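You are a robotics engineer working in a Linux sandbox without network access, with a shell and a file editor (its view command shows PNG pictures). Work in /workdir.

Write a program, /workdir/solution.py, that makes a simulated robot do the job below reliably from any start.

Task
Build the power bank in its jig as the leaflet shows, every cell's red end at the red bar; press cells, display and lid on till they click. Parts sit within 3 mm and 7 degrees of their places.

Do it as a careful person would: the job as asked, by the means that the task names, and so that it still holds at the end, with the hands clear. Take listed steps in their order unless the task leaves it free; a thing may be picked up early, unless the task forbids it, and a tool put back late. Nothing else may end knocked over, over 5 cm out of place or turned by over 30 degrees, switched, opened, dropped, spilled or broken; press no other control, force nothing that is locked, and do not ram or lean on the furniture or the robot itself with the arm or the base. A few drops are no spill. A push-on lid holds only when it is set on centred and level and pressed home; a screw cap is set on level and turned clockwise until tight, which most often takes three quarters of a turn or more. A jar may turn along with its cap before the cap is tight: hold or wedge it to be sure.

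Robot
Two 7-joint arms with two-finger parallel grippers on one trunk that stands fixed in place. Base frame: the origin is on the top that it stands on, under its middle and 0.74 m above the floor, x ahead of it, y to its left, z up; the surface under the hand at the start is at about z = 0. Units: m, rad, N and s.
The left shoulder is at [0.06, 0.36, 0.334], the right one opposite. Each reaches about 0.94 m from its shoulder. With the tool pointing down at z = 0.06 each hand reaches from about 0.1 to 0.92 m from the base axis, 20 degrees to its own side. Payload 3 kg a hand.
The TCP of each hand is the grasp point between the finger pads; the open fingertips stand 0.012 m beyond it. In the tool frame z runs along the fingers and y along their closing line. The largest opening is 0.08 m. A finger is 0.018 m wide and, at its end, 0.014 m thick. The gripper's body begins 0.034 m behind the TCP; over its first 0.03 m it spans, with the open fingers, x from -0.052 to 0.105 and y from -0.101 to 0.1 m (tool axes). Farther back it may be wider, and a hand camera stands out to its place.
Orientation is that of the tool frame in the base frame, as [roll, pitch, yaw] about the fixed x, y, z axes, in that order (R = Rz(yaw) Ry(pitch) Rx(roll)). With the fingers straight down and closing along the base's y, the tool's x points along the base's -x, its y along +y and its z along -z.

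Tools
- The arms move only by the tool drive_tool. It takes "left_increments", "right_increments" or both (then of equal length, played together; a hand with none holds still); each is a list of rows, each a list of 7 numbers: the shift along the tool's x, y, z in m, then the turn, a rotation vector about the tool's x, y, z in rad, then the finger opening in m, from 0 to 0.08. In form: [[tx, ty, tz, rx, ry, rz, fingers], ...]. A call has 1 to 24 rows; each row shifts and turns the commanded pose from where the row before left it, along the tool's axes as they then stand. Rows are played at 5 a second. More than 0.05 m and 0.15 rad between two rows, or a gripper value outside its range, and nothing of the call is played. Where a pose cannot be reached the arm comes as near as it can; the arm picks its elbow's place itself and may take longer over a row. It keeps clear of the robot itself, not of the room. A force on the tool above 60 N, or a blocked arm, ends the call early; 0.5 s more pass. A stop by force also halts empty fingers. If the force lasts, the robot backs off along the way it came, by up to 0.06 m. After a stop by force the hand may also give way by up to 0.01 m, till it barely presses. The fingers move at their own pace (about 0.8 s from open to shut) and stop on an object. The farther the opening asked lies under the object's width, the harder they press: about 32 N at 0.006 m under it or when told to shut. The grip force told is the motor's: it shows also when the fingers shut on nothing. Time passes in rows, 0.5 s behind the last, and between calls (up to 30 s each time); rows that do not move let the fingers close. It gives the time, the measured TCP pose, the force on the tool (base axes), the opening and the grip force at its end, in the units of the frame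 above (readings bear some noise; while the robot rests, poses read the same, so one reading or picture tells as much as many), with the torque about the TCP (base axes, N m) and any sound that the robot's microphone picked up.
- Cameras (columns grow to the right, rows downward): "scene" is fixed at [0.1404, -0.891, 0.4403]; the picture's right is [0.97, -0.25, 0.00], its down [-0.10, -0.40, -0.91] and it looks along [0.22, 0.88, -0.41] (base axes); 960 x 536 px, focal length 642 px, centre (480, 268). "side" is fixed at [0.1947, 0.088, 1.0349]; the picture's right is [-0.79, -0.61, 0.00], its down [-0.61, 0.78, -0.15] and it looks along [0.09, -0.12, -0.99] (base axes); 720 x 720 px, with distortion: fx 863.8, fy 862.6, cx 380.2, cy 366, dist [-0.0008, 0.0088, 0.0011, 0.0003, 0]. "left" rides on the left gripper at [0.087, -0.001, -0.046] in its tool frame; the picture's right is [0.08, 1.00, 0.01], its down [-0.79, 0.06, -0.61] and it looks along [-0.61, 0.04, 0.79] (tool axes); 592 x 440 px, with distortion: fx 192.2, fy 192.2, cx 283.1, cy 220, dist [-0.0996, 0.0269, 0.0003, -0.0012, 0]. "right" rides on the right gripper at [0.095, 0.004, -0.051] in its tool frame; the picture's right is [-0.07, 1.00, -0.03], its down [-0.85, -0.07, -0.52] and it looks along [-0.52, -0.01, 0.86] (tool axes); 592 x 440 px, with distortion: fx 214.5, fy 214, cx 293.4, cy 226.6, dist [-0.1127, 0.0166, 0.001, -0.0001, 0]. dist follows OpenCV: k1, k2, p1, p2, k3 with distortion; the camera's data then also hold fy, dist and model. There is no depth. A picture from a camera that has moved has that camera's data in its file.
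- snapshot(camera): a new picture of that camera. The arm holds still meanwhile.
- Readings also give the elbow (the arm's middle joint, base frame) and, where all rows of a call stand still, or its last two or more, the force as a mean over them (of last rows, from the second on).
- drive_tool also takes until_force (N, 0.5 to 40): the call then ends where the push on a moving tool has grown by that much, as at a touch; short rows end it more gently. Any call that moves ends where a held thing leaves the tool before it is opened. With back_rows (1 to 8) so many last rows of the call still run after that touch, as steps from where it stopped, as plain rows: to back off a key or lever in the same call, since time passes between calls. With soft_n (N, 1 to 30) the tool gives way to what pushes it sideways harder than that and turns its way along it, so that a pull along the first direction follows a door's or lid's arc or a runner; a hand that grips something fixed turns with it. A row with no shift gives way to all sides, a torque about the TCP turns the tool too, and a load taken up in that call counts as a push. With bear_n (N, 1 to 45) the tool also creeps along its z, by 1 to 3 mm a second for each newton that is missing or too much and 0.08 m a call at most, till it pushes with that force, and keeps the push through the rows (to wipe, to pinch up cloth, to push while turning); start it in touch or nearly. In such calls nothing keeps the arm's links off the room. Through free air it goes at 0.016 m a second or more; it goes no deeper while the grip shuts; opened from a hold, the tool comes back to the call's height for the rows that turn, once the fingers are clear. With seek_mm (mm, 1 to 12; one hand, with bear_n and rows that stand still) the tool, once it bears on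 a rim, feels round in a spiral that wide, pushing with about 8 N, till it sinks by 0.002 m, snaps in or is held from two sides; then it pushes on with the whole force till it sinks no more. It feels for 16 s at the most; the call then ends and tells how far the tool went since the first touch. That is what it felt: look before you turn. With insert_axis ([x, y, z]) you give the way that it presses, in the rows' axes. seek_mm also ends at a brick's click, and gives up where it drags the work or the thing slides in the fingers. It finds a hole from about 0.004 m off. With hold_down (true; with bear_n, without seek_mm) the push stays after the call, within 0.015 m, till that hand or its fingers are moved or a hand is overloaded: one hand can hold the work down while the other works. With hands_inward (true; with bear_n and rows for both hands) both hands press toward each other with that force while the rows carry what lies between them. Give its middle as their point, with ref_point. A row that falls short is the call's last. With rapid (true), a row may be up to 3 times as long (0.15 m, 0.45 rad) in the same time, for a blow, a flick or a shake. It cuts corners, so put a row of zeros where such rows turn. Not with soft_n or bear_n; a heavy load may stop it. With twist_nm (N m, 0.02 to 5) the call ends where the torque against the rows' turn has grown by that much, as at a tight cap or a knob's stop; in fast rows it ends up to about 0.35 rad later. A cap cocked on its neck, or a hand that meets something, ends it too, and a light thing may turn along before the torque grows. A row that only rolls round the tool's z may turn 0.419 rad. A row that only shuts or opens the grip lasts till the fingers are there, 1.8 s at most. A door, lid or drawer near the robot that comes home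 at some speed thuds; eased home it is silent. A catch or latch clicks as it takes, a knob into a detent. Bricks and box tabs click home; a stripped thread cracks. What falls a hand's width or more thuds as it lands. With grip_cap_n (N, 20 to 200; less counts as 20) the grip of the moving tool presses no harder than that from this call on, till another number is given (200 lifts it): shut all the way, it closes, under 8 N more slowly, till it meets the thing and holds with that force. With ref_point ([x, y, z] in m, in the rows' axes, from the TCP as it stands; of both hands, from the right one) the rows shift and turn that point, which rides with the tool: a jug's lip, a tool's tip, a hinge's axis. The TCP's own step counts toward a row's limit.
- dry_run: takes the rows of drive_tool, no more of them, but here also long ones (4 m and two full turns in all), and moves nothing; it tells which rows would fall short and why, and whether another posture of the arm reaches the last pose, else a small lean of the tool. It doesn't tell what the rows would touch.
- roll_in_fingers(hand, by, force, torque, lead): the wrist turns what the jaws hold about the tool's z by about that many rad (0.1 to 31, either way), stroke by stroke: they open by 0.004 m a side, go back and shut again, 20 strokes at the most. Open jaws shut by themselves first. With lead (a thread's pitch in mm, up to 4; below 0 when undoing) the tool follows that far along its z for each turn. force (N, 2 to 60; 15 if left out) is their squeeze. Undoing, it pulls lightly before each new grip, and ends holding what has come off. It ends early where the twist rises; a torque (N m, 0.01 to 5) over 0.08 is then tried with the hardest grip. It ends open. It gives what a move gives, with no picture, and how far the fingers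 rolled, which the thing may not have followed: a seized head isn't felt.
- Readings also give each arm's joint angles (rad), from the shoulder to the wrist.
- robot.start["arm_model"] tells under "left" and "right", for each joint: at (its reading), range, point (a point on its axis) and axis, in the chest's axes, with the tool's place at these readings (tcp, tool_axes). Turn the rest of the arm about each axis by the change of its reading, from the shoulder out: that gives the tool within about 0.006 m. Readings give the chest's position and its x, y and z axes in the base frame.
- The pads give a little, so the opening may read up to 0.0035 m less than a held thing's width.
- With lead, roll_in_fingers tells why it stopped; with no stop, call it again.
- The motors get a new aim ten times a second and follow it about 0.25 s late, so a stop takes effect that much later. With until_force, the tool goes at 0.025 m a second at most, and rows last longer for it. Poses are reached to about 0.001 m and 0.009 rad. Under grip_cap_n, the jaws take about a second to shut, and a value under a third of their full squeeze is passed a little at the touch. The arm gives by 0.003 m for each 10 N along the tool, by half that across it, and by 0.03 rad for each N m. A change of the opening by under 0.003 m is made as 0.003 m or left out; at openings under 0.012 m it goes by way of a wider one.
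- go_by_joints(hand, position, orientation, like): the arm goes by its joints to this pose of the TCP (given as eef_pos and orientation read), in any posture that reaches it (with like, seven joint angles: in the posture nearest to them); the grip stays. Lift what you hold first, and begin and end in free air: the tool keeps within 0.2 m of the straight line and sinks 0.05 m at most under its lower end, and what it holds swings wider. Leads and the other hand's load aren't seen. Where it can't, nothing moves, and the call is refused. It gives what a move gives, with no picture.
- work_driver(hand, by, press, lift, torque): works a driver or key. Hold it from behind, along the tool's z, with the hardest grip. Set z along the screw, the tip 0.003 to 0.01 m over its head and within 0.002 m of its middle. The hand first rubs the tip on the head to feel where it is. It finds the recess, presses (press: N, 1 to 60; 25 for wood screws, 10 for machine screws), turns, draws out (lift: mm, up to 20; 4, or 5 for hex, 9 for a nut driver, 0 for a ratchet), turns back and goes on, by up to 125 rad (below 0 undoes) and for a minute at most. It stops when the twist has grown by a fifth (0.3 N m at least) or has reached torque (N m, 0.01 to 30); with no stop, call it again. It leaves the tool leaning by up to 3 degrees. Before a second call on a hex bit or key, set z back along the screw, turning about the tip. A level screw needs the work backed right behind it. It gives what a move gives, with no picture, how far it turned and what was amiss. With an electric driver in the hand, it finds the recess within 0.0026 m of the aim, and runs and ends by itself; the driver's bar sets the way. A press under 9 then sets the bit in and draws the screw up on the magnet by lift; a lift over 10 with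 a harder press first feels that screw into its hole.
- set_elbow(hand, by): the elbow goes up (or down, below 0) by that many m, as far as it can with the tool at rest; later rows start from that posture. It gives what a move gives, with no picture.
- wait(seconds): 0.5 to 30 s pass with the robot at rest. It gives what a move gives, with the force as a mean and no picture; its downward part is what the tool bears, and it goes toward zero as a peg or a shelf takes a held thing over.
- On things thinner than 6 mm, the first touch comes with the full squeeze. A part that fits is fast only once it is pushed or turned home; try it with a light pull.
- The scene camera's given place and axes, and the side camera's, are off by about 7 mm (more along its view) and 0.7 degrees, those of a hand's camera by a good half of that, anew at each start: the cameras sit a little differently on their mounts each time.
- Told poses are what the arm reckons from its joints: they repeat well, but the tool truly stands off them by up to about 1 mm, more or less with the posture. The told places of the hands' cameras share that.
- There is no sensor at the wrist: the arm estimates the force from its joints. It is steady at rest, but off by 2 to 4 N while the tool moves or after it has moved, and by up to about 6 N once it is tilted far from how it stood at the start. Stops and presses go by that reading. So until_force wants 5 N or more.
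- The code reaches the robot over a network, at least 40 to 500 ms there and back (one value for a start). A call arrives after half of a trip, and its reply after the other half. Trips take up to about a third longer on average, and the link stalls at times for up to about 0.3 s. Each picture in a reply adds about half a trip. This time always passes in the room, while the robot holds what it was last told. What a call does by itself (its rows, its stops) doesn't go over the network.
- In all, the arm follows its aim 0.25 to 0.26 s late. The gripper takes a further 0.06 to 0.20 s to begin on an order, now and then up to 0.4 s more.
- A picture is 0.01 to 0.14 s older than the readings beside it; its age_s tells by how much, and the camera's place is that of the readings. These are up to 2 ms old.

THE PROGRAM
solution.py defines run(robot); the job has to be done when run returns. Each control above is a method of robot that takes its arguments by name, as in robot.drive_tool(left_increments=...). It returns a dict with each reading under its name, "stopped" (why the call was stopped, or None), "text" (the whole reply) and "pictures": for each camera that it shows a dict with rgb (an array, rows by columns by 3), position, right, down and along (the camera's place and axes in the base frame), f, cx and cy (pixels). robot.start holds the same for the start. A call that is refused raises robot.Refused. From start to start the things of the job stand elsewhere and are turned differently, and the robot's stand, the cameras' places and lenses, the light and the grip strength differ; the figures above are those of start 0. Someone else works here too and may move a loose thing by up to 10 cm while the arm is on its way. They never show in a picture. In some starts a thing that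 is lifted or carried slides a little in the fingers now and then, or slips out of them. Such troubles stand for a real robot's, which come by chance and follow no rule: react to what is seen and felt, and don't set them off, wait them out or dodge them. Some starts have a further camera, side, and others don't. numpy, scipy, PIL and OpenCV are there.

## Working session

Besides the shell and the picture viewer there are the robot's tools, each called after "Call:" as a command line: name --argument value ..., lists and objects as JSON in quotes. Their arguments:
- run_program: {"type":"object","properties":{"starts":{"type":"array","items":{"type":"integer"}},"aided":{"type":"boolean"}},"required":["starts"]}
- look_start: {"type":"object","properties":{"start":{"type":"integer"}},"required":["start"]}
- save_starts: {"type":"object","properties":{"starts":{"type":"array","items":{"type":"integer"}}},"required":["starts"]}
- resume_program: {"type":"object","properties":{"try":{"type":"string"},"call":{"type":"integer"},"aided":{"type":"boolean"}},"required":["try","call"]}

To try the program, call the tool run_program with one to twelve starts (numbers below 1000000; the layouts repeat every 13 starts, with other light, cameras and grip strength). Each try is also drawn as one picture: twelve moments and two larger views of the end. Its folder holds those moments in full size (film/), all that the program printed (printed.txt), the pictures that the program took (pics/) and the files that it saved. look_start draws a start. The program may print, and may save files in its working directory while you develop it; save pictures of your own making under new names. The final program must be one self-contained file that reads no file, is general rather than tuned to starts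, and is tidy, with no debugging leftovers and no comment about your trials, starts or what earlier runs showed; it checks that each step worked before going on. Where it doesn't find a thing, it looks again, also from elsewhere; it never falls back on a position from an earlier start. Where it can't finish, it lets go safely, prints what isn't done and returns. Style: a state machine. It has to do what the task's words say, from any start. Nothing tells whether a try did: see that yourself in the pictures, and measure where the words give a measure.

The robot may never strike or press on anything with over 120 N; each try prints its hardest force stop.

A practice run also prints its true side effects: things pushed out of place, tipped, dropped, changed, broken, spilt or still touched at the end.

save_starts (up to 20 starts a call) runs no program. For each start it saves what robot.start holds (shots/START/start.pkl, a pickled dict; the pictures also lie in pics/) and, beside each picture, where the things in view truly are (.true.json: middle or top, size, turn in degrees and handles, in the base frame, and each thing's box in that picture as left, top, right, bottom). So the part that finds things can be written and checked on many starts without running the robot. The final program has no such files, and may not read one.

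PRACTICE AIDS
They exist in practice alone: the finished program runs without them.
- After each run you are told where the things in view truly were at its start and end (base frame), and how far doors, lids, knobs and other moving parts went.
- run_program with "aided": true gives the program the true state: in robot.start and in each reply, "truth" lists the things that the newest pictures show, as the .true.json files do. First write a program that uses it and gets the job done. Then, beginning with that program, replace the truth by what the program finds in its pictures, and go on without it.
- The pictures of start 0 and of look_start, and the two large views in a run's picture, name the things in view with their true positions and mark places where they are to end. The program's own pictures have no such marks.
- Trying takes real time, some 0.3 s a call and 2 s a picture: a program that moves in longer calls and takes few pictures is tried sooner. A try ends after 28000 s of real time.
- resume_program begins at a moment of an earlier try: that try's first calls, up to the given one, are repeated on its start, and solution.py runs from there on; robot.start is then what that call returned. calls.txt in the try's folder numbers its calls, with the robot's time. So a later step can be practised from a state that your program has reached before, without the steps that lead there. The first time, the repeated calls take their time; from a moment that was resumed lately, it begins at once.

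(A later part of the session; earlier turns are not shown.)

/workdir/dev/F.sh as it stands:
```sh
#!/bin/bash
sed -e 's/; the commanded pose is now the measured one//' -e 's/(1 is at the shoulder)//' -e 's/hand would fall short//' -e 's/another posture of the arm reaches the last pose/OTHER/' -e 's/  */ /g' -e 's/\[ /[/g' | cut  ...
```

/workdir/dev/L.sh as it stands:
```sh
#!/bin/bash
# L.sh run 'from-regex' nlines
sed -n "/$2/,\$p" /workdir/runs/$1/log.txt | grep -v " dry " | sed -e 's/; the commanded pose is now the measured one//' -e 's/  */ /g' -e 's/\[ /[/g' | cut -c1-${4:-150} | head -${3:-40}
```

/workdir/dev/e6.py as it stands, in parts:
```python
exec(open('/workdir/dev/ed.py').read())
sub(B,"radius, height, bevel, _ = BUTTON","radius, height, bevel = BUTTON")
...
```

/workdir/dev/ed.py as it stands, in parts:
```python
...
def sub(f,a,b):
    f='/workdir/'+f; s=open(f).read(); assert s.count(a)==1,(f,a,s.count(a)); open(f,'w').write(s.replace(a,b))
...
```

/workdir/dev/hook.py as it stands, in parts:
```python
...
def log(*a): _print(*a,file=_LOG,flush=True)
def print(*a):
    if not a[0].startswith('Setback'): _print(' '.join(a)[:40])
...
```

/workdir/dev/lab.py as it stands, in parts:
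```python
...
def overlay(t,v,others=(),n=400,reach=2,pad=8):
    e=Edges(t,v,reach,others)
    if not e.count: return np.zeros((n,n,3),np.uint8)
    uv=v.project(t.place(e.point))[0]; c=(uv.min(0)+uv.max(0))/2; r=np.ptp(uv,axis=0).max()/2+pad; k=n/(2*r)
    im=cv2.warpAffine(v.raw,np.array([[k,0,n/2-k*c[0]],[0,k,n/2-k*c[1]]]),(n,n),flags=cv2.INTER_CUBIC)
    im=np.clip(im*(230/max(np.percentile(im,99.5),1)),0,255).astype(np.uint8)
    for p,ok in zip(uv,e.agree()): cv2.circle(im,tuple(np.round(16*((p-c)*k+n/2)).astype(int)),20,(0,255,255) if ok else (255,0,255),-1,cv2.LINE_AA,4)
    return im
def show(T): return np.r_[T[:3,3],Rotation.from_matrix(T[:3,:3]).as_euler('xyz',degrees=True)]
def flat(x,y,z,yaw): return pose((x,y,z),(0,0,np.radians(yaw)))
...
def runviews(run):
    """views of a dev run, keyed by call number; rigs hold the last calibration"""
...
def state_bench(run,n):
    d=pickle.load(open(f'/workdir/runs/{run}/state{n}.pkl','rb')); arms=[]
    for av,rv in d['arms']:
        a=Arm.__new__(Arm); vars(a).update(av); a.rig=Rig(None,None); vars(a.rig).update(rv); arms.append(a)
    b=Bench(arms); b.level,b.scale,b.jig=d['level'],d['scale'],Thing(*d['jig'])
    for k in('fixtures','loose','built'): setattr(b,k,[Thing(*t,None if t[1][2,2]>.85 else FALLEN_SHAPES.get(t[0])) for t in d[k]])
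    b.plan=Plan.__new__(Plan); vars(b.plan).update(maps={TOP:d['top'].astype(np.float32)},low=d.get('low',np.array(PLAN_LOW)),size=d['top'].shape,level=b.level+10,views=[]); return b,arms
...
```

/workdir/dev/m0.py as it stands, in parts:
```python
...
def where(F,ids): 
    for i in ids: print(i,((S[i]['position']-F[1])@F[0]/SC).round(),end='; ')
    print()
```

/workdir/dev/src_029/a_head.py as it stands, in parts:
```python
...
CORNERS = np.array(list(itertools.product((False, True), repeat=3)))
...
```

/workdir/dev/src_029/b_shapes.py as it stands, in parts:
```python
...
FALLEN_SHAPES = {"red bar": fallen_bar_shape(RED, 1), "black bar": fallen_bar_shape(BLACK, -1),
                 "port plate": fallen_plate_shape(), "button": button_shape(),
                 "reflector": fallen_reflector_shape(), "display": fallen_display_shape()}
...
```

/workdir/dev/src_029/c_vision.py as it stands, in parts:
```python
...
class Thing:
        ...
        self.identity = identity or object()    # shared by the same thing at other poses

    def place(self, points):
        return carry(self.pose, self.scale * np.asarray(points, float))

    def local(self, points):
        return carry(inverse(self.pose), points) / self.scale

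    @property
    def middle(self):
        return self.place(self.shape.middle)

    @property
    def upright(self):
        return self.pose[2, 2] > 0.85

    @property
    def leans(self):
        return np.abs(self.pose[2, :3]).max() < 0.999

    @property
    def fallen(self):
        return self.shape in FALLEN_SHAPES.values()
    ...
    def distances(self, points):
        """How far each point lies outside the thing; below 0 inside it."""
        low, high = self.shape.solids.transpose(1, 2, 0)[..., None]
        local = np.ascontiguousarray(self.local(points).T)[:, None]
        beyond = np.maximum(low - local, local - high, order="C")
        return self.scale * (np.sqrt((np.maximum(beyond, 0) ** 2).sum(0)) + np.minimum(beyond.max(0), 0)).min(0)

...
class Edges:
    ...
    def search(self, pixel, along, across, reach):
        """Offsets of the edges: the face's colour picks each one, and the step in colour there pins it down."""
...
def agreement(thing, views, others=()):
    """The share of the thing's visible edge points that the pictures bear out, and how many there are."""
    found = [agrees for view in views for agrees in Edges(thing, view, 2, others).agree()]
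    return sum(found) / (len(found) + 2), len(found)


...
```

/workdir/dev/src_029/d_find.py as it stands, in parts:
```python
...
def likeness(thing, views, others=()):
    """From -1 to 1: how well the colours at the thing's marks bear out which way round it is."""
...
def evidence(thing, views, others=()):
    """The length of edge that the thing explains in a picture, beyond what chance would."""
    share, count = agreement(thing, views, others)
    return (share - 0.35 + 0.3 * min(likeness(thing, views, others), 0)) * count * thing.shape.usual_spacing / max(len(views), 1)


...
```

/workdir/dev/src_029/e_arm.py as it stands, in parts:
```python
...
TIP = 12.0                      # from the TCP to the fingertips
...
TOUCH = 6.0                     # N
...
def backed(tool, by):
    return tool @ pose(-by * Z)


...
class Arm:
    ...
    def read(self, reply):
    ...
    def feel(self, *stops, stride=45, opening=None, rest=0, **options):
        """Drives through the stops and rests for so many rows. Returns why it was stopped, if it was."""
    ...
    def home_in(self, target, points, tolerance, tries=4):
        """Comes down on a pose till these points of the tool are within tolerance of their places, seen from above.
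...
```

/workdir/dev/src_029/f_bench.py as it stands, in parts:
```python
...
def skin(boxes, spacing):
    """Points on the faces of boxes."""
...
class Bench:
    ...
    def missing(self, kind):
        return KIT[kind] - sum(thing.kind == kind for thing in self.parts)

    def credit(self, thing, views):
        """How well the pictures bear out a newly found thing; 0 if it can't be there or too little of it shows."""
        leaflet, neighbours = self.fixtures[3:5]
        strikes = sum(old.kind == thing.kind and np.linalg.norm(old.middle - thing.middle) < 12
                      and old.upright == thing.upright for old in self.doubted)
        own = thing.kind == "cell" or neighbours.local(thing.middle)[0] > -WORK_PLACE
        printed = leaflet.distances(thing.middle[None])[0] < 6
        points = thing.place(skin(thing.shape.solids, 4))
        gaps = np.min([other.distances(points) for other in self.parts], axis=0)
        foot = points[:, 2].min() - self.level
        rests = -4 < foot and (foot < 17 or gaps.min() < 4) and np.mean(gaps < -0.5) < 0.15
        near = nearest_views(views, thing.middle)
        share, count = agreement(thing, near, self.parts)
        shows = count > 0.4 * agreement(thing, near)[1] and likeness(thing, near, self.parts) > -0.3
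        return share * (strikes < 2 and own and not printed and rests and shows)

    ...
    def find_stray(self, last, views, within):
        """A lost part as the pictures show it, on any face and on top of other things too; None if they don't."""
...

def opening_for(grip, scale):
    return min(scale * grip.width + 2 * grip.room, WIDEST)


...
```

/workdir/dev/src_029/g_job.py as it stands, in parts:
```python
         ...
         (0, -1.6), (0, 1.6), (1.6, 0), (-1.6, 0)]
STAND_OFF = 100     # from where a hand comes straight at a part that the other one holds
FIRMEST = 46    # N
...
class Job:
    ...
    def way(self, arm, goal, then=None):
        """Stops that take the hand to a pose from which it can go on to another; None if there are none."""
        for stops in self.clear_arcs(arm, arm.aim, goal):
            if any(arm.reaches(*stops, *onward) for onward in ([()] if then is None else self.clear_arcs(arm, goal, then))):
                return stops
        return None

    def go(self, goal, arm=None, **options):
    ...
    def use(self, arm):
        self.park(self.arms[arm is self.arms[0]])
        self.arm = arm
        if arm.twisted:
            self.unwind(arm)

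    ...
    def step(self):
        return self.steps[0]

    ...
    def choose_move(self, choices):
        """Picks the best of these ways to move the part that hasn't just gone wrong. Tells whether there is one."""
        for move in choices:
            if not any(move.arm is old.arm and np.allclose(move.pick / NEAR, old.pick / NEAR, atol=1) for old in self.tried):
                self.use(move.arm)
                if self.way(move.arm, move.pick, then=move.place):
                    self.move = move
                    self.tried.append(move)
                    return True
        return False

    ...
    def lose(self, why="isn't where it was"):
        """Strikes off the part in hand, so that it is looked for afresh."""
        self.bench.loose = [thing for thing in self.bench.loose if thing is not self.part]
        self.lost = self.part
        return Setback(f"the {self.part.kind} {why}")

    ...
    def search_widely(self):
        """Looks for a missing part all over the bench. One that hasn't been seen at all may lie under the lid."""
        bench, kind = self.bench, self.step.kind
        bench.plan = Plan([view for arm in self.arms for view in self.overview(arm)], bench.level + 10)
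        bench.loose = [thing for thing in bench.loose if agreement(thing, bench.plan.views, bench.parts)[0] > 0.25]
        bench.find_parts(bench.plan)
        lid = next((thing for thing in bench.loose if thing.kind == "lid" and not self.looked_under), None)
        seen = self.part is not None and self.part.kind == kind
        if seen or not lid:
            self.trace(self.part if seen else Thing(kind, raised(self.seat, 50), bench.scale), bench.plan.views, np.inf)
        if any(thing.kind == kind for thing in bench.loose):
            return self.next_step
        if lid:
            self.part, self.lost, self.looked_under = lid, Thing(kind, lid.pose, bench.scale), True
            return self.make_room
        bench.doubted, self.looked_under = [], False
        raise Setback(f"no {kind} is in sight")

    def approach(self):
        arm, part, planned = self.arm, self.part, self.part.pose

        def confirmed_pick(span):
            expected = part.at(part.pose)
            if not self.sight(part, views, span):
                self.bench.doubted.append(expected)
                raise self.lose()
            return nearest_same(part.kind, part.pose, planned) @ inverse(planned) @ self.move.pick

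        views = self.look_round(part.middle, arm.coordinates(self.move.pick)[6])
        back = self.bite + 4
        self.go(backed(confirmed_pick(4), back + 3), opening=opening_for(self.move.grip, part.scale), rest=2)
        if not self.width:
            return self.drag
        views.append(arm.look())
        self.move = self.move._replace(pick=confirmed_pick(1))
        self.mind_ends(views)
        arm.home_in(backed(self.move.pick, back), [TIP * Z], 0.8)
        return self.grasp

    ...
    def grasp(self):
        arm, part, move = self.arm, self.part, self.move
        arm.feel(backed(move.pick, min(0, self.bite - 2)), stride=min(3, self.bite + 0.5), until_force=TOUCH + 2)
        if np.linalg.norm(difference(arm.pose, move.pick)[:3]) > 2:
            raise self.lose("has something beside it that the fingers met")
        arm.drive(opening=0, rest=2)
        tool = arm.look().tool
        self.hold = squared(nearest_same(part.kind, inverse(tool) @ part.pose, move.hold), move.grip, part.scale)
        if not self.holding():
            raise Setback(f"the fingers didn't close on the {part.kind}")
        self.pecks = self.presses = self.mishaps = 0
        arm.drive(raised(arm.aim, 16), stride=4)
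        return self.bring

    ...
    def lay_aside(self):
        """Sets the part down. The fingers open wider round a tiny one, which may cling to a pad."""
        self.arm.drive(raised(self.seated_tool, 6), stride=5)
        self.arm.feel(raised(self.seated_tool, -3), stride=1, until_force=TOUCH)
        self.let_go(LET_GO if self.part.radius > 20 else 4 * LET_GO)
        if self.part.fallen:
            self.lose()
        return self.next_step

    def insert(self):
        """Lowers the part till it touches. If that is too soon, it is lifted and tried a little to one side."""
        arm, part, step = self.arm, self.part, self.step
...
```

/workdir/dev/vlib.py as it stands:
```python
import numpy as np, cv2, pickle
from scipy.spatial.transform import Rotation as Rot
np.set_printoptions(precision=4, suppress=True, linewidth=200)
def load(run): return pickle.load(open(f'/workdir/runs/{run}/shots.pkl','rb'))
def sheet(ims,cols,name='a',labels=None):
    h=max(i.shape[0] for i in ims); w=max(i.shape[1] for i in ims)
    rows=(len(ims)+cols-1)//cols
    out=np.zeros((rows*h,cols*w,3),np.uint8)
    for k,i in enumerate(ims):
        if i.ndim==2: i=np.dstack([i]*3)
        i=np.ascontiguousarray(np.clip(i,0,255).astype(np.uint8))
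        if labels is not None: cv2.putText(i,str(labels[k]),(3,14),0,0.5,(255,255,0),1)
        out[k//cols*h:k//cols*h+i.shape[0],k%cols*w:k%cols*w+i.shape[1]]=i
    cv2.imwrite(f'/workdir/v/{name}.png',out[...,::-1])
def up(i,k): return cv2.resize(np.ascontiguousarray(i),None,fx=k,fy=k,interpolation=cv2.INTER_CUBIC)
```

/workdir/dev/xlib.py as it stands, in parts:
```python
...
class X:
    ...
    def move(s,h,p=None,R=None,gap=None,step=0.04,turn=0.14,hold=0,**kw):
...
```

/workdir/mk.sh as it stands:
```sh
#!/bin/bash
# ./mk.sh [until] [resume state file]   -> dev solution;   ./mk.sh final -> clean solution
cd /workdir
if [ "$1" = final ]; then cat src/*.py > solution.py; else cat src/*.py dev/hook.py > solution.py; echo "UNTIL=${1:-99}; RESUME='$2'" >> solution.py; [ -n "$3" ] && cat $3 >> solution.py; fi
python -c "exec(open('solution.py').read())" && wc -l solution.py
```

```bash
cd /workdir/dev && cat > t81.py <<'E'
exec(open('lab.py').read())
V,_=runviews('029_start99')
ns=[n for n in V.S if 1340<=n<=1362]; print(ns)
t=V[1361].part; t.shape=FALLEN_SHAPES['display']; print(show(t.pose))
oth=[x for x in V[1361].things if x is not t]
sheet([overlay(t,V[n],oth,pad=25) for n in ns[:2]+ns[-3:-1]],4,labels=ns[:2]+ns[-3:-1])
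near=[V[n] for n in ns[:4]]
print(agreement(t,near,oth),agreement(t,near),likeness(t,near,oth),evidence(t,near,oth))
E
python t81.py; grep -n -A22 "def fallen_display_shape\|def display_shape" ../src/b_shapes.py | head -60; grep -n "^DISPLAY\|^SOCKET\|^BOARD" ../src/b_shapes.py
```

```text
[1342, 1345, 1348, 1351, 1355, 1358, 1361]
[ 305.31 -152.84   24.03  180.     -0.     84.87]
(np.float64(0.25133689839572193), 185) (np.float64(0.22121212121212122), 328) 0.5994879682109041 -5.475802139037431
320:def display_shape():
321-    s = Shape(1.2, glints=True)
322-    x, y, height, screen_x, screen_y = DISPLAY
323-    s.solid((-x, -y, 0), (x, y, height))
324-    s.patch((-screen_x, -screen_y, height), (screen_x, screen_y, height), BLACK)
325-    for side in (1, -1):
326-        s.mark((side * (x - 0.6), -y + 2, height), (side * (x - 0.6), y - 2, height), Z, WHITE)
327-    return s.done()
328-
329-
330-def lid_shape():
331-    s = Shape(3.0)
332-    x, y, top = LID
333-    s.box((-x, -y, 0), (x, y, top), BLUE)
334-    s.solid((HANDLE[0], -HANDLE[2], top), (HANDLE[1], HANDLE[2], HANDLE[4]))
335-    s.patch((HANDLE[0], -HANDLE[2], HANDLE[4]), (HANDLE[1], HANDLE[2], HANDLE[4]), BLACK, rim=True)
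336-    s.spacing = 1.5
337-    middle, half = np.array(LID_WINDOW[:2]), np.array(LID_WINDOW[2:])
338-    s.patch(np.r_[middle - half, top], np.r_[middle + half, top], BLACK)
339-    s.disc(np.r_[LID_LENS[:2], top], LID_LENS[2], WHITE)
340-    s.disc(np.r_[LID_HOLE[:2], top], LID_HOLE[2], BLUE, rim=True, hole=True)
341-    return s.done()
342-
--
377:def fallen_display_shape():
378-    s = Shape(1.2)
379-    x, y, height, screen_x, screen_y = DISPLAY
380-    s.box((-x, -y, 0), (x, y, height), WHITE)
381-    s.patch((-screen_x, -screen_y, height), (screen_x, screen_y, height), BLACK)
382-    s.mark((0, -8, height), (0, 8, height), Z, WHITE, has=-1)
383-    s.mark((0, -8, 0), (0, 8, 0), -Z, WHITE)
384-    return s.done()
385-
386-
387-SHAPES = {"leaflet": leaflet_shape(), "trunk": trunk_shape(), "foot": foot_shape(),
388-          "neighbours": neighbours_shape(), "jig": jig_shape(), "shell": shell_shape(),
389-          "red bar": bar_shape(RED, 1), "black bar": bar_shape(BLACK, -1),
390-          "board": board_shape(), "port plate": plate_shape(), "cell": cell_shape(), "strap": strap_shape(),
391-          "button": button_shape(), "reflector": reflector_shape(), "display": display_shape(), "lid": lid_shape()}
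392-# The parts that can fall over, with the edges that show from any side.
393-FALLEN_SHAPES = {"red bar": fallen_bar_shape(RED, 1), "black bar": fallen_bar_shape(BLACK, -1),
394-                 "port plate": fallen_plate_shape(), "button": button_shape(),
395-                 "reflector": fallen_reflector_shape(), "display": fallen_display_shape()}
396-ROUND = ("button", "reflector")
23:BOARD = (19.8, 25.8, 1.6)
24:SOCKET = (5.4, 19.3, -17.0, -1.1, 6.5, 8.2) # x from, to, both y, half width, top
26:DISPLAY_AT = (-11.05, 7.9)
29:BOARD_HOLE = (1.3, 3.95, -21.5, 1.95)       # x, both y, radius
40:DISPLAY = (6.92, 12.87, 10.0, 5.68, 11.5)   # half width, half length, height, the same of the screen
```

View /workdir/v/a.png

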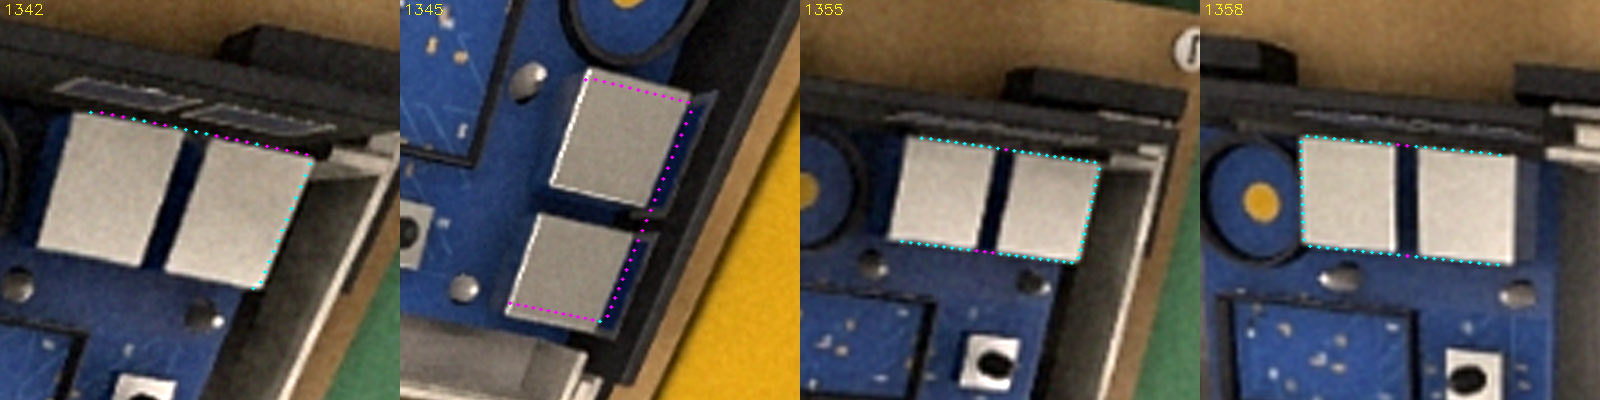

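```bash
cd /workdir && cat dev/ed.py && cat > dev/e80.py <<'E'
exec(open('/workdir/dev/ed.py').read())
sub(F,'''        points = thing.place(skin(thing.shape.solids, 4))
        gaps = np.min([other.distances(points) for other in self.parts], axis=0)
        foot = points[:, 2].min() - self.level
        rests = -4 < foot and (foot < 17 or gaps.min() < 4) and np.mean(gaps < -0.5) < 0.15
''','''        solids = thing.shape.solids
        points, core = thing.place(skin(solids, 4)), thing.place(skin((solids + solids.mean(1, keepdims=True)) / 2, 4))
        gaps, depths = (np.min([other.distances(at) for other in self.parts], axis=0) for at in (points, core))
        foot = points[:, 2].min() - self.level
        rests = -4 < foot and (foot < 17 or gaps.min() < 4) and max(np.mean(gaps < -0.5), np.mean(depths < -0.5)) < 0.15
''')
sub(G,'''                self.use(move.arm)
                if self.way(move.arm, move.pick, then=move.place):
''','''                self.use(move.arm)
                if self.way(move.arm, backed(move.pick, bite(self.part, move.grip) + HOVER), then=move.place):
''')
sub(G,'''    @property
    def bite(self):
        """How far the part reaches in between the fingers."""
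        grip, shape = self.move.grip, self.part.shape
        return self.part.scale * ((np.where(CORNERS, shape.high, shape.low) - grip.at) @ grip.side).max()

''','')
sub(F,'''def opening_for(grip, scale):
''','''def bite(part, grip):
    """How far the part reaches in between the fingers."""
    return part.scale * ((np.where(CORNERS, part.shape.high, part.shape.low) - grip.at) @ grip.side).max()


def opening_for(grip, scale):
''')
sub(G,'''STAND_OFF = 100 ''','''HOVER = 7       # how far short of a part the fingertips stop for a last look
STAND_OFF = 100 ''')
sub(G,'''        back = self.bite + 4
        self.go(backed(confirmed_pick(4), back + 3), opening''','''        back = bite(part, self.move.grip) + HOVER
        self.go(backed(confirmed_pick(4), back), opening''')
sub(G,'''arm.home_in(backed(self.move.pick, back), [TIP * Z], 0.8)''','''arm.home_in(backed(self.move.pick, back - 3), [TIP * Z], 0.8)''')
sub(G,'''        arm.feel(backed(move.pick, min(0, self.bite - 2)), stride=min(3, self.bite + 0.5), until_force=TOUCH + 2)
''','''        depth = bite(part, move.grip)
        arm.feel(backed(move.pick, min(0, depth - 2)), stride=min(3, depth + 0.5), until_force=TOUCH + 2)
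''')
sub(G,'''            self.part, self.lost, self.looked_under = lid, Thing(kind, lid.pose, bench.scale), True
''','''            self.part = lid
''')
sub(G,'''        if self.part.fallen:
            self.lose()
        return self.next_step
''','''        if self.part.fallen:
            self.lose()
        elif self.part.kind == "lid" and self.bench.missing(self.step.kind):
            self.lost, self.looked_under = Thing(self.step.kind, self.move.pick @ self.move.hold, self.bench.scale), True
        return self.next_step
''')
E
python dev/e80.py; grep -n "bite" src/*.py; for r in 105 106; do dev/L.sh 029_start$r 'step 1 ' 14 170; done; dev/L.sh 029_start99 'step 6 ' 26 200; grep -n "stopped" runs/029_start106/log.txt | grep -v "push on\|grown" | cut -c1-250
```

```text
import re
def sub(f,a,b):
    f='/workdir/'+f; s=open(f).read(); assert s.count(a)==1,(f,a,s.count(a)); open(f,'w').write(s.replace(a,b))
def between(f,a,b,new):
    """replace from marker a up to (not including) marker b"""
    f='/workdir/'+f; s=open(f).read(); assert s.count(a)==1,(f,a,s.count(a)); i=s.index(a); j=s.index(b,i+1) if b else len(s); open(f,'w').write(s[:i]+new+s[j:])
A,B,C,D,E,F,G='src/a_head.py src/b_shapes.py src/c_vision.py src/d_find.py src/e_arm.py src/f_bench.py src/g_job.py'.split(); H='dev/hook.py'
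src/f_bench.py:281:def bite(part, grip):
src/g_job.py:260:                if self.way(move.arm, backed(move.pick, bite(self.part, move.grip) + HOVER), then=move.place):
src/g_job.py:459:        back = bite(part, self.move.grip) + HOVER
src/g_job.py:480:        depth = bite(part, move.grip)
== step 1 red bar call 157 t 353 cpu 47 mb 275
 sight [163, 166] [-0.08 -1.61 1.82 0.01 2.28 0.5 ] [0.87 0.79] foot 3.77
 [167] unwind from [0.05 0.49 0.71 2.23 -1.06 0.97 -0.55]
 !! approach [174] the left hand has no clear way
 recover -> next_step
== step 1 red bar call 176 t 368 cpu 47 mb 275
 sight [180, 183] [0.23 0.3 0.16 0. 0. 0.03] [0.91 0.75] foot 3.93
 sight [180, 183, 186] [0.05 -0.11 0.14 -0. -0. -0.04] [0.91 0.8 0.87] foot 4.07
 home 2 [0.09 -0.24 -0.36 -4.85 -4.45 -0.48]
 approach left grip 2 at -54 cost 1.4 drop 0.0 [462. 105. 23.] [-0. 0. -1.51] [0. -0. -1.51]
 [189] feel [0.09 0.25 0.04] z 23.44 F [-0.5 -2.1 0. ] gap 14.20
 grasp gap-width -1.40 hold [56.51 -0. -24.66 -0. -0.06 -0. ]
 bring hold change [-0.1 0.13 -0. -0. 0. -0.26]
 home 4 [0.22 -0.08 -0.09 -1.25 -2.11 3.35]
== step 1 red bar call 167 t 320 cpu 50 mb 267
 [168] unwind from [0.02 0.58 0.74 2.16 -0.31 0.9 0.86]
 sight [180, 183] [-0.59 -0.15 -0.53 0. 1.63 0.17] [0.94 0.91] foot 3.79
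 [184] unwind from [0.1 0.32 0.01 2.36 -1.89 0.09 -0.99]
 !! approach [195] the left hand has no clear way
 recover -> next_step
== step 1 red bar call 197 t 338 cpu 50 mb 267
 sight [201, 204] [-0.08 0.18 -0.24 0. 0. -0. ] [0.96 0.91] foot 3.55
 sight [201, 204, 208] [-0.02 -0.1 0.11 0. -0. 0.07] [0.96 0.89 0.98] foot 3.66
 home 2 [0.19 0.12 0.27 -2.84 2.6 6.24]
 approach left grip 2 at -54 cost 1.5 drop 0.0 [518. 287. 24.] [-0. -0. -1.63] [0. -0. -1.64]
 [211] feel [0.09 -0.08 -0.44] z 23.78 F [-0.6 -2. 1.1] gap 13.90
 grasp gap-width -0.80 hold [51.1 0. -23.76 -0. 0.09 0. ]
 bring hold change [-0.14 -0.01 -0. -0. 0. -0.03]
== step 6 cell call 347 t 483 cpu 56 mb 287
 sight [351, 354] [0.2 6.89 -0.31 0. -0. -0.35] [0.91 0.96] foot 4.59
 sight [351, 354, 357] [0.08 0. 0.17 -0. 0. 0.06] [0.93 0.93 0.93] foot 4.76
 home 1 [-0.38 0.03 0.14 0.29 1.04 3.77]
 approach left grip 65 at 0 cost 1.0 drop 7.1 [417. 133. 23.] [-0. -0. -1.66] [-0. -0. -1.66]
 [359] feel [0.62 -0.29 0.5 ] z 23.79 F [0.1 0.6 2.6] gap 76.70
 grasp gap-width -0.97 hold [-0.14 0. -13.81 0. 0. 0. ]
 [364] stopped in row 4 (left hand): the held thing left the tool
 !! bring [364] the left arm was stopped: stopped in row 4 (left hand): the held thing left the tool
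 recover -> next_step
== step 6 cell call 368 t 501 cpu 59 mb 287
 stray cell [371] within 190: [401.04 100.15 9.63] tilt 0 share 0.94 TRUE 7s
 stray cell [383] within 25: [400.8 100.21 9.49] tilt 0 share 0.94 TRUE 4s
 search -> next_step
== step 6 cell call 392 t 530 cpu 71 mb 287
 sight [396, 399] [-0.1 -0.09 0.35 -0. 0. -0.13] [0.92 0.95] foot 4.90
 sight [396, 399, 402] [0.01 -0.02 -0.01 0. 0. 0.02] [0.91 0.95 0.9 ] foot 4.89
 home 1 [0.14 -0.25 -0.3 0.28 1.01 2.16]
 approach left grip 65 at 0 cost 1.0 drop 7.1 [401. 100. 23.] [-0. -0. -1.65] [-0. -0. -1.66]
 [404] feel [0.04 -0.07 0.46] z 23.88 F [-1. 0.2 2.2] gap 76.50
 grasp gap-width -0.97 hold [0.01 0. -13.73 0. 0. -0. ]
 bring hold change [0.34 0.33 0. -0. -0. 0.21]
 home 4 [-0.6 0.13 0.49 0.14 -0.1 1.16]
 [415] feel [0.09 -0.08 0.29] z 36.97 F [-0.9 0.6 4.8] gap 67.80
 [421] feel [1.03 0.13 11.01] z 43.56 F [0.3 -0.3 -0.2] gap 22.50
 [422] feel [0.15 -0.41 0.1 ] z 41.16 F [0.1 0.4 2.8] gap 22.20
251:    [716] stopped in row 2 (right hand): the force on the tool passed its limit at 72 N (the readings are from after the stop); the commanded pose is now the measured one
```

```bash
cd /workdir && for r in 105 106; do sed -n '/step 1 /,$p' runs/029_start$r/log.txt | head -16 | dev/F.sh 230; done; sed -n 238,258p runs/029_start106/log.txt | dev/F.sh 200
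```

```text
== step 1 red bar call 157 t 353 cpu 47 mb 275
 sight [163, 166] [-0.08 -1.61 1.82 0.01 2.28 0.5 ] [0.87 0.79] foot 3.77
 [167] unwind from [0.05 0.49 0.71 2.23 -1.06 0.97 -0.55]
 !! approach [174] the left hand has no clear way
 recover -> next_step
== step 1 red bar call 176 t 368 cpu 47 mb 275
 sight [180, 183] [0.23 0.3 0.16 0. 0. 0.03] [0.91 0.75] foot 3.93
 sight [180, 183, 186] [0.05 -0.11 0.14 -0. -0. -0.04] [0.91 0.8 0.87] foot 4.07
 home 2 [0.09 -0.24 -0.36 -4.85 -4.45 -0.48]
 approach left grip 2 at -54 cost 1.4 drop 0.0 [462. 105. 23.] [-0. 0. -1.51] [0. -0. -1.51]
 [189] feel [0.09 0.25 0.04] z 23.44 F [-0.5 -2.1 0. ] gap 14.20
 grasp gap-width -1.40 hold [56.51 -0. -24.66 -0. -0.06 -0. ]
 bring hold change [-0.1 0.13 -0. -0. 0. -0.26]
 home 4 [0.22 -0.08 -0.09 -1.25 -2.11 3.35]
 [200] feel [0.33 -0.49 -0.03] z 29.75 F [0.3 -0.7 1.9] gap 1.00
 base [205, 208] [-0.08 -0.18 -0.06] 0.86
== step 1 red bar call 167 t 320 cpu 50 mb 267
 [168] unwind from [0.02 0.58 0.74 2.16 -0.31 0.9 0.86]
 sight [180, 183] [-0.59 -0.15 -0.53 0. 1.63 0.17] [0.94 0.91] foot 3.79
 [184] unwind from [0.1 0.32 0.01 2.36 -1.89 0.09 -0.99]
 !! approach [195] the left hand has no clear way
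 recover -> next_step
== step 1 red bar call 197 t 338 cpu 50 mb 267
 sight [201, 204] [-0.08 0.18 -0.24 0. 0. -0. ] [0.96 0.91] foot 3.55
 sight [201, 204, 208] [-0.02 -0.1 0.11 0. -0. 0.07] [0.96 0.89 0.98] foot 3.66
 home 2 [0.19 0.12 0.27 -2.84 2.6 6.24]
 approach left grip 2 at -54 cost 1.5 drop 0.0 [518. 287. 24.] [-0. -0. -1.63] [0. -0. -1.64]
 [211] feel [0.09 -0.08 -0.44] z 23.78 F [-0.6 -2. 1.1] gap 13.90
 grasp gap-width -0.80 hold [51.1 0. -23.76 -0. 0.09 0. ]
 bring hold change [-0.14 -0.01 -0. -0. 0. -0.03]
 home 2 [0.17 -0.12 -0.34 2.01 -1.03 -3.08]
 [220] feel [0.77 -0.41 -0.43] z 29.71 F [-1.7 -0.3 3.6] gap 1.40
 approach right grip 26 at 0 cost 7.6 drop 1.1 [550. -241. 17.] [0.1 -0.34 0.29] [0.35 -0.02 1.51]
 [695] feel [0.55 0.14 -0.06] z 16.59 F [-2.3 3.4 1.4] gap 28.90
 grasp gap-width -1.08 hold [-6.17 -0. -18.93 -0. 19.83 -0. ]
 bring hold change [-0. -0. 0. 0. 0. -0.]
 home 2 [-0.2 0.27 -0.19 -1.28 -2.66 3.87]
 [704] feel [0.4 0.26 -0.13] z 35.36 F [0.1 2. 2.8] gap 23.50
 [710] feel [0.9 0.59 6.76] z 37.80 F [-0.6 2.1 2.2] gap 0.00
 [711] feel [0.36 1.04 2.3 ] z 37.60 F [-0.2 1.7 7. ] gap 0.00
 [712] feel [0.54 1.31 4.6 ] z 37.40 F [-0.2 2.6 14.5] gap 0.00
 [713] feel [1.27 1.91 7.1 ] z 37.40 F [-0.5 1.2 21.3] gap 0.00
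 [714] feel [1.64 2.31 9.3 ] z 37.10 F [0.4 2.7 18. ] gap 0.00
 [715] heard: snap
 [715] feel [1.67 2.34 10.3 ] z 35.60 F [2.2 2.5 24.3] gap 0.00
 [716] stopped in row 2 (right hand): the force on the tool passed its limit at 72 N (the readings are from after the stop)
 [716] feel [0.79 2.92 13.5 ] z 36.30 F [-3.1 2.9 4.3] gap 1.00
 base [720, 723] [-0.33 -0.16 0.07] 0.58 [0.36 0.43 -0.04] 0.75
 verdict True [0.28 0.36] felt True share 0.98
== step 13 reflector call 723 t 883 cpu 98 mb 267
 sight [727, 730] [-0.52 0.04 -0.39 0. -0. 0.01] [0.76 0.78] foot 0.40
 sight [727, 730, 733] [0.09 0.2 -0.4 -0. -0. 0.72] [0.65 0.74 0.96] foot -0.00
 home 1 [0.7 -0.25 -2.11 1.73 -4.61 -5.15]
```

```bash
cd /workdir; grep -B3 "passed its limit" runs/01[7-9]*/log.txt runs/02*/log.txt | dev/F.sh 170 | cut -d/ -f2- | sed 's/log.txt//' | head -90
```

```text
018_start29/- [1072] feel [0.61 0.57 11.9 ] z 39.71 F [-7.1 -7.2 41.7] gap 51.80
018_start29/- [1073] feel [0.61 0.57 14.4 ] z 39.71 F [-8.1 -7. 43.5] gap 51.80
018_start29/- [1074] feel [0.61 0.57 16.8 ] z 39.60 F [-12. -9.5 56.6] gap 51.80
018_start29/: [1075] stopped in row 1 (right hand): the force on the tool passed its limit at 62 N (the readings are from after the stop)
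018_start29/: !! press [1075] the right arm was stopped: stopped in row 1 (right hand): the force on the tool passed its limit at 62 N (the readings are from 
--
018_start35/- [665] feel [0.31 0.61 4.6 ] z 38.19 F [-1. -2.2 13.2] gap 0.00
018_start35/- [666] feel [0.31 0.71 6.8 ] z 37.89 F [-1.6 -2.5 22.5] gap 0.00
018_start35/- [667] feel [0.61 1.11 8.9 ] z 37.49 F [-3.9 -6.4 35.2] gap 0.00
018_start35/: [668] heard: snap / stopped in row 2 (right hand): the force on the tool passed its limit at 62 N (the readings are from after the stop)
018_start35/- [668] feel [0.21 1.91 11.3 ] z 37.39 F [-5.9 -2.9 9.4] gap 2.00
018_start35/: !! press [668] the right arm was stopped: stopped in row 2 (right hand): the force on the tool passed its limit at 62 N (the readings are from a
--
019_start43/- [1399] feel [0.05 3.27 8.99] z 39.52 F [-7.5 1.9 31.1] gap 50.70
019_start43/- [1400] feel [-0.49 4.72 11.38] z 39.42 F [-8.7 3. 35.3] gap 50.30
019_start43/- [1401] feel [-0.58 5.67 13.17] z 39.41 F [-12.4 7.1 44. ] gap 50.20
019_start43/: [1402] stopped in row 2 (right hand): the force on the tool passed its limit at 79 N (the readings are from after the stop)
--
019_start43/- [1553] feel [-2.19 2.42 13.9 ] z 55.57 F [-6.8 -2.7 33.2] gap 0.00
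019_start43/- [1554] feel [-2.29 3.17 15.93] z 55.47 F [-8.2 -6. 43.7] gap 0.00
019_start43/- [1555] feel [-2.18 3.87 17.1 ] z 55.47 F [-6.2 1.5 41.4] gap 0.00
019_start43/: [1556] stopped in row 2 (right hand): the force on the tool passed its limit at 66 N (the readings are from after the stop)
--
019_start43/- [1580] feel [-0.36 5.32 11.59] z 39.59 F [-7.3 3.1 31. ] gap 50.90
019_start43/- [1581] feel [-0.78 6.51 13.99] z 39.49 F [-13.7 5.7 38.3] gap 49.80
019_start43/- [1582] feel [-1.11 7.27 15.28] z 39.49 F [-13.2 9.3 38.6] gap 49.80
019_start43/: [1583] stopped in row 2 (right hand): the force on the tool passed its limit at 108 N (the readings are from after the stop)
--
019_start48/- [1482] feel [0.05 -0.05 0.33] z 15.74 F [-0.5 0.8 -0.2] gap 24.80
019_start48/- grasp gap-width -1.48 hold [-0.12 0. -9.5 0.06 0. 90. ]
019_start48/- bring hold change [0.13 -0.04 0. -0. -0. -0.13]
019_start48/: [1490] stopped in row 4 (left hand): the force on the tool passed its limit at 60 N (the readings are from after the stop)
019_start48/: !! insert [1490] the left arm was stopped: stopped in row 4 (left hand): the force on the tool passed its limit at 60 N (the readings are from a
--
019_start48/- [1512] feel [-0.05 0.75 16.52] z 47.79 F [-3.2 1.1 6.7] gap 16.60
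019_start48/- [1516] TRUTH off [-0.84 -0.37 -3.05] tilt 15
019_start48/- bring hold change [-0.02 0.09 -0. 0. 0. -0.02]
019_start48/: [1520] stopped in row 4 (left hand): the force on the tool passed its limit at 64 N (the readings are from after the stop)
019_start48/: !! insert [1520] the left arm was stopped: stopped in row 4 (left hand): the force on the tool passed its limit at 64 N (the readings are from a
--
019_start48/- [1530] TRUTH off [-1.2 -0.59 -2.94] tilt 15
019_start48/- bring hold change [-0.01 0.13 -0. 0. 0. 0.15]
019_start48/- home 4 [-0.62 0.4 3.62 2.18 -4.02 -4.72]
019_start48/: [1535] stopped in row 2 (left hand): the force on the tool passed its limit at 62 N (the readings are from after the stop)
--
019_start48/- [1543] feel [-0.31 -0.44 16.62] z 47.89 F [-1.2 1.6 7.3] gap 16.60
019_start48/- [1547] TRUTH off [-1.23 -0.1 -3.44] tilt 15
019_start48/- bring hold change [0.09 0.02 0. -0. -0. 0.03]
019_start48/: [1551] stopped in row 4 (left hand): the force on the tool passed its limit at 70 N (the readings are from after the stop)
019_start48/: !! insert [1551] the left arm was stopped: stopped in row 4 (left hand): the force on the tool passed its limit at 70 N (the readings are from a
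--
019_start48/- [1623] TRUTH off [-1.13 -0.8 -3.48] tilt 14
019_start48/- bring hold change [0.13 -0.11 0. 0. -0. 0.03]
019_start48/- home 4 [-1.07 0.03 3.62 6.23 -4.72 -0.61]
019_start48/: [1628] stopped in row 2 (left hand): the force on the tool passed its limit at 67 N (the readings are from after the stop)
--
019_start48/- grasp gap-width -1.48 hold [-0.01 0. -9.39 -0.07 0. -90. ]
019_start48/- bring hold change [0.07 -0.11 0. 0. -0. 0.07]
019_start48/- !! insert [1702] the right arm doesn't get to its place
019_start48/: [1705] stopped in row 3 (right hand): the force on the tool passed its limit at 60 N (the readings are from after the stop)
019_start48/: !! recover [1705] the right arm was stopped: stopped in row 3 (right hand): the force on the tool passed its limit at 60 N (the readings are fro
--
019_start48/- [2070] feel [-0.16 -0.4 -0.12] z 18.40 F [1.1 -2.5 1.9] gap 24.00
019_start48/- grasp gap-width -1.20 hold [0.48 0. -11.44 0. -0.18 -0. ]
019_start48/- bring hold change [-0.39 -0.02 -0. 0. 0. -0.01]
019_start48/: [2080] stopped in row 2 (right hand): the force on the tool passed its limit at 66 N (the readings are from after the stop)
019_start48/: !! insert [2080] the right arm was stopped: stopped in row 2 (right hand): the force on the tool passed its limit at 66 N (the readings are from
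--
019_start48/- base [2084, 2087] [0.06 -0.08 0.11] 0.54 [0.27 -0.03 -0.44] 0.77
019_start48/- recover -> bring
019_start48/- bring hold change [-0.11 -0.02 -0. 0. 0. 0.04]
019_start48/: [2094] stopped in row 2 (right hand): the force on the tool passed its limit at 64 N (the readings are from after the stop)
019_start48/: !! insert [2094] the right arm was stopped: stopped in row 2 (right hand): the force on the tool passed its limit at 64 N (the readings are from
--
019_start48/- base [2098, 2101] [0.15 0.23 0.02] 0.5 [0.1 0.41 -0.44] 0.82
019_start48/- recover -> bring
019_start48/- bring hold change [-0.09 -0.01 -0. 0. 0. 0.02]
019_start48/: [2107] stopped in row 4 (right hand): the force on the tool passed its limit at 61 N (the readings are from after the stop)
019_start48/: !! insert [2107] the right arm was stopped: stopped in row 4 (right hand): the force on the tool passed its limit at 61 N (the readings are from
--
019_start48/- base [2111, 2114] [-0.05 -0.05 -0.03] 0.53 [-0.24 -0.15 -0.38] 0.89
019_start48/- recover -> bring
019_start48/- bring hold change [-0.05 0.02 -0. 0. 0. -0.02]
019_start48/: [2120] stopped in row 4 (right hand): the force on the tool passed its limit at 60 N (the readings are from after the stop)
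019_start48/: !! insert [2120] the right arm was stopped: stopped in row 4 (right hand): the force on the tool passed its limit at 60 N (the readings are from
--
019_start48/- base [2124, 2127] [0.12 0.12 -0.04] 0.52 [0.04 0.1 -0.22] 0.85
019_start48/- recover -> bring
019_start48/- bring hold change [0.04 -0. -0. 0. 0. 0.02]
019_start48/: [2134] stopped in row 3 (right hand): the force on the tool passed its limit at 68 N (the readings are from after the stop)
```

```bash
cd /workdir && grep -B4 "passed its limit" runs/02*/log.txt | dev/F.sh 130 | cut -d/ -f2- | sed -e 's/log.txt//' -e 's/the force on the tool passed its//' -e 's/(the readings.*//' | grep -v "^--" | tail -70; cat > dev/t82.py <<'E'
import re,glob,numpy as np
for kind in('display','lid','cell'):
  rows=[]
  for f in sorted(glob.glob('/workdir/runs/02[2-9]*/log.txt')):
    L=open(f).read().split('\n'); k=None
    for i,l in enumerate(L):
      if l.startswith('== step'): k=l.split()[3] if len(l.split())>3 else None
      if k==kind and 'heard: snap' in l:
        g=lambda s:(m:=re.search(r'feel \[.*\] z ([\d.]+) F \[(.*)\]',s)) and (float(m[1]),float(m[2].split()[2]))
        a=g(L[i-1]); b=g(L[i+1]); c=g(L[i+2]) or ('limit' in L[i+2] and (np.nan,99))
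        if a and b and c: rows.append([a[1],b[0]-a[0],b[1],c[0]-b[0],c[1]])
  R=np.array(rows); np.set_printoptions(precision=1,suppress=True,linewidth=200); print(kind,len(R),'Fbefore dz Fsnap dz_extra Fextra'); print(np.nanpercentile(R,[0,10,50,90,100],axis=0))
E
python dev/t82.py
```

```text
020_start56/- !! bring [850] the left arm was stopped: stopped in row 7 (left hand): the held thing left the tool
020_start56/- recover -> next_step
020_start56/-== step 7 cell call 854 t 1728 cpu 422 mb 620
020_start56/- stray cell [857] within 190: [341.5 182.08 4. ] tilt 0 share 0.73 TRUE [341. 183. 5.] 62 11s
020_start56/: [868] stopped in row 6 (left hand):  limit at 77 N 
020_start56/: !! search [868] the left arm was stopped: stopped in row 6 (left hand): 
020_start56/- recover -> next_step
020_start56/-== step 7 cell call 870 t 1756 cpu 433 mb 623
020_start56/: [873] stopped in row 5 (left hand):  limit at 78 N 
020_start56/: !! approach [873] the left arm was stopped: stopped in row 5 (left hand): the force on the tool passed i
022_start65/- [723] feel [0.01 -0.01 2.2 ] z 41.41 F [-0.2 -1.4 8.7] gap 0.00
022_start65/- [724] feel [0.96 0.28 4.4 ] z 41.11 F [0.3 1.1 17.9] gap 0.00
022_start65/- [725] feel [1.54 0.8 6.7 ] z 40.91 F [-0.4 0.2 26.4] gap 0.00
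022_start65/- [726] feel [2.13 1.02 9.1 ] z 40.81 F [2.7 2.1 27. ] gap 0.00
022_start65/: [727] stopped in row 1 (right hand):  limit at 60 N 
022_start65/- [750] feel [0.86 0.06 6.48] z 41.80 F [-0.5 1.2 2.4] gap 0.00
022_start65/- [751] feel [1.11 0.18 2.3 ] z 41.60 F [-1.5 0.7 7.4] gap 0.00
022_start65/- [752] feel [1.31 0.23 4.8 ] z 41.60 F [-0.9 2.2 7.7] gap 0.00
022_start65/- [753] feel [1.46 0.14 7. ] z 41.30 F [0.4 2.1 13.5] gap 0.00
022_start65/: [754] heard: snap / stopped in row 2 (right hand):  limit at 86 N (the r
022_start65/- [869] feel [0.29 1.18 4.8 ] z 61.89 F [-3. -1.4 18.3] gap 0.00
022_start65/- [870] feel [0.52 1.29 7.3 ] z 61.89 F [-4.5 -3.1 26. ] gap 0.00
022_start65/- [871] feel [0.76 1.52 9.7 ] z 61.79 F [-6.5 -5. 36.2] gap 0.00
022_start65/- [872] feel [1.05 1.79 11.13] z 61.59 F [-6.9 -5.2 39.4] gap 0.00
022_start65/: [873] heard: snap / stopped in row 1 (right hand):  limit at 66 N (the r
022_start77/- [766] feel [0.76 0.54 4.19] z 38.64 F [2.8 -1.6 21.3] gap 0.00
022_start77/- [767] feel [1.17 1.27 6.69] z 38.64 F [2.6 -0.9 26.2] gap 0.00
022_start77/- [768] feel [1.52 1.72 8.99] z 38.44 F [3.3 0. 34.5] gap 0.00
022_start77/- [769] feel [2.03 2.19 10.7 ] z 38.24 F [0.9 -0.3 40.4] gap 0.00
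022_start77/: [770] heard: snap / stopped in row 2 (right hand):  limit at 72 N (the r
023_start78/- [799] feel [0.22 0.59 2.4 ] z 41.40 F [1.5 -0.6 8.6] gap 0.00
023_start78/- [800] feel [0.77 0.54 4.6 ] z 41.10 F [0.3 0.5 19.4] gap 0.00
023_start78/- [801] feel [1.31 0.7 7. ] z 41.00 F [1.6 -1.6 25.4] gap 0.00
023_start78/- [802] feel [1.9 0.6 9.1] z 40.60 F [2.4 0.5 31.1] gap 0.00
023_start78/: [803] heard: snap / stopped in row 2 (right hand):  limit at 72 N (the r
023_start81/- [1265] feel [1.89 1.4 7. ] z 35.00 F [-0.6 -0.4 18.9] gap 0.00
023_start81/- [1266] feel [2.33 2.32 9.4 ] z 34.90 F [-0.1 0. 24.6] gap 0.00
023_start81/- [1267] heard: snap
023_start81/- [1267] feel [2.35 2.74 11.2 ] z 34.20 F [1.5 1.5 25.6] gap 0.00
023_start81/: [1268] stopped in row 1 (right hand):  limit at 60 N 
023_start86/- [890] feel [-0.04 -0.62 6.78] z 39.47 F [0. 0.3 -0.2] gap 0.00
023_start86/- [891] feel [0.69 -0.02 2.3 ] z 39.27 F [-1.5 -1.7 6.7] gap 0.00
023_start86/- [892] feel [1.21 0.46 4.5 ] z 38.97 F [1.5 -1.2 10.9] gap 0.00
023_start86/- [893] feel [1.64 0.83 7. ] z 38.97 F [1.2 1.7 14.9] gap 0.00
023_start86/: [894] heard: snap / stopped in row 2 (right hand):  limit at 60 N (the r
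029_start106/- [713] feel [1.27 1.91 7.1 ] z 37.40 F [-0.5 1.2 21.3] gap 0.00
029_start106/- [714] feel [1.64 2.31 9.3 ] z 37.10 F [0.4 2.7 18. ] gap 0.00
029_start106/- [715] heard: snap
029_start106/- [715] feel [1.67 2.34 10.3 ] z 35.60 F [2.2 2.5 24.3] gap 0.00
029_start106/: [716] stopped in row 2 (right hand):  limit at 72 N 
display 36 Fbefore dz Fsnap dz_extra Fextra
[[-0.3 -1.7 -1.6 -1.   4.1]
 [ 2.  -1.4  1.1 -0.4  6.2]
 [14.6 -1.1 17.3 -0.1 21.4]
 [38.1  1.8 39.   0.  46.3]
 [43.1  2.7 44.3  0.1 99. ]]
lid 34 Fbefore dz Fsnap dz_extra Fextra
[[ 1.6 -1.5 -0.4 -0.1  7.7]
 [ 6.8 -1.3 12.8 -0.1 18.8]
 [16.4 -1.  21.  -0.1 28.6]
 [30.7 -0.9 35.6  0.  41.6]
 [35.4 12.8 39.4  0.  46.1]]
cell 252 Fbefore dz Fsnap dz_extra Fextra
[[-2.4 -5.  -2.4 -1.6  2.1]
 [ 2.2 -3.8  1.5 -1.   6.4]
 [ 6.2 -2.2  7.3 -0.1 13.6]
 [16.7  0.9 17.5  0.  23.9]
 [31.5  1.8 29.6  0.2 35.6]]
```

```bash
cd /workdir && cat >> dev/t82.py <<'E'
  print('  F>15 at snap',np.sort(R[R[:,2]>15][:,3])[:14], len(R[R[:,2]>15]))
E
python dev/t82.py | grep "F>15"
```

```text
  F>15 at snap [-0.7 -0.2 -0.2 -0.2 -0.2 -0.1 -0.1 -0.1 -0.1 -0.1  0.   0.   0.   0. ] 19
  F>15 at snap [-0.1 -0.1 -0.1 -0.1 -0.1 -0.1 -0.1 -0.1 -0.1 -0.1 -0.1 -0.1  0.   0. ] 25
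  F>15 at snap [-1.1 -1.1 -0.9 -0.7 -0.6 -0.5 -0.5 -0.5 -0.4 -0.4 -0.4 -0.3 -0.3 -0.2] 41
```

```bash
cd /workdir
cd dev && cat > t83.py <<'E'
exec(open('lab.py').read())
V,_=runviews('029_start99'); b,arms=state_bench('029_start99',1281)
t=Thing('display',flat(306.8,-153,17,85),b.scale)
f=b.find_stray(t,[V[n] for n in (1342,1345,1348,1351)],25); print(f and show(f.pose))
E
python t83.py; cd .. && ./mk.sh 99 /workdir/runs/029_start99/state646.pkl
```

```text
[ 283.43 -146.29    6.99   -0.      0.    174.79]
2532 solution.py
```

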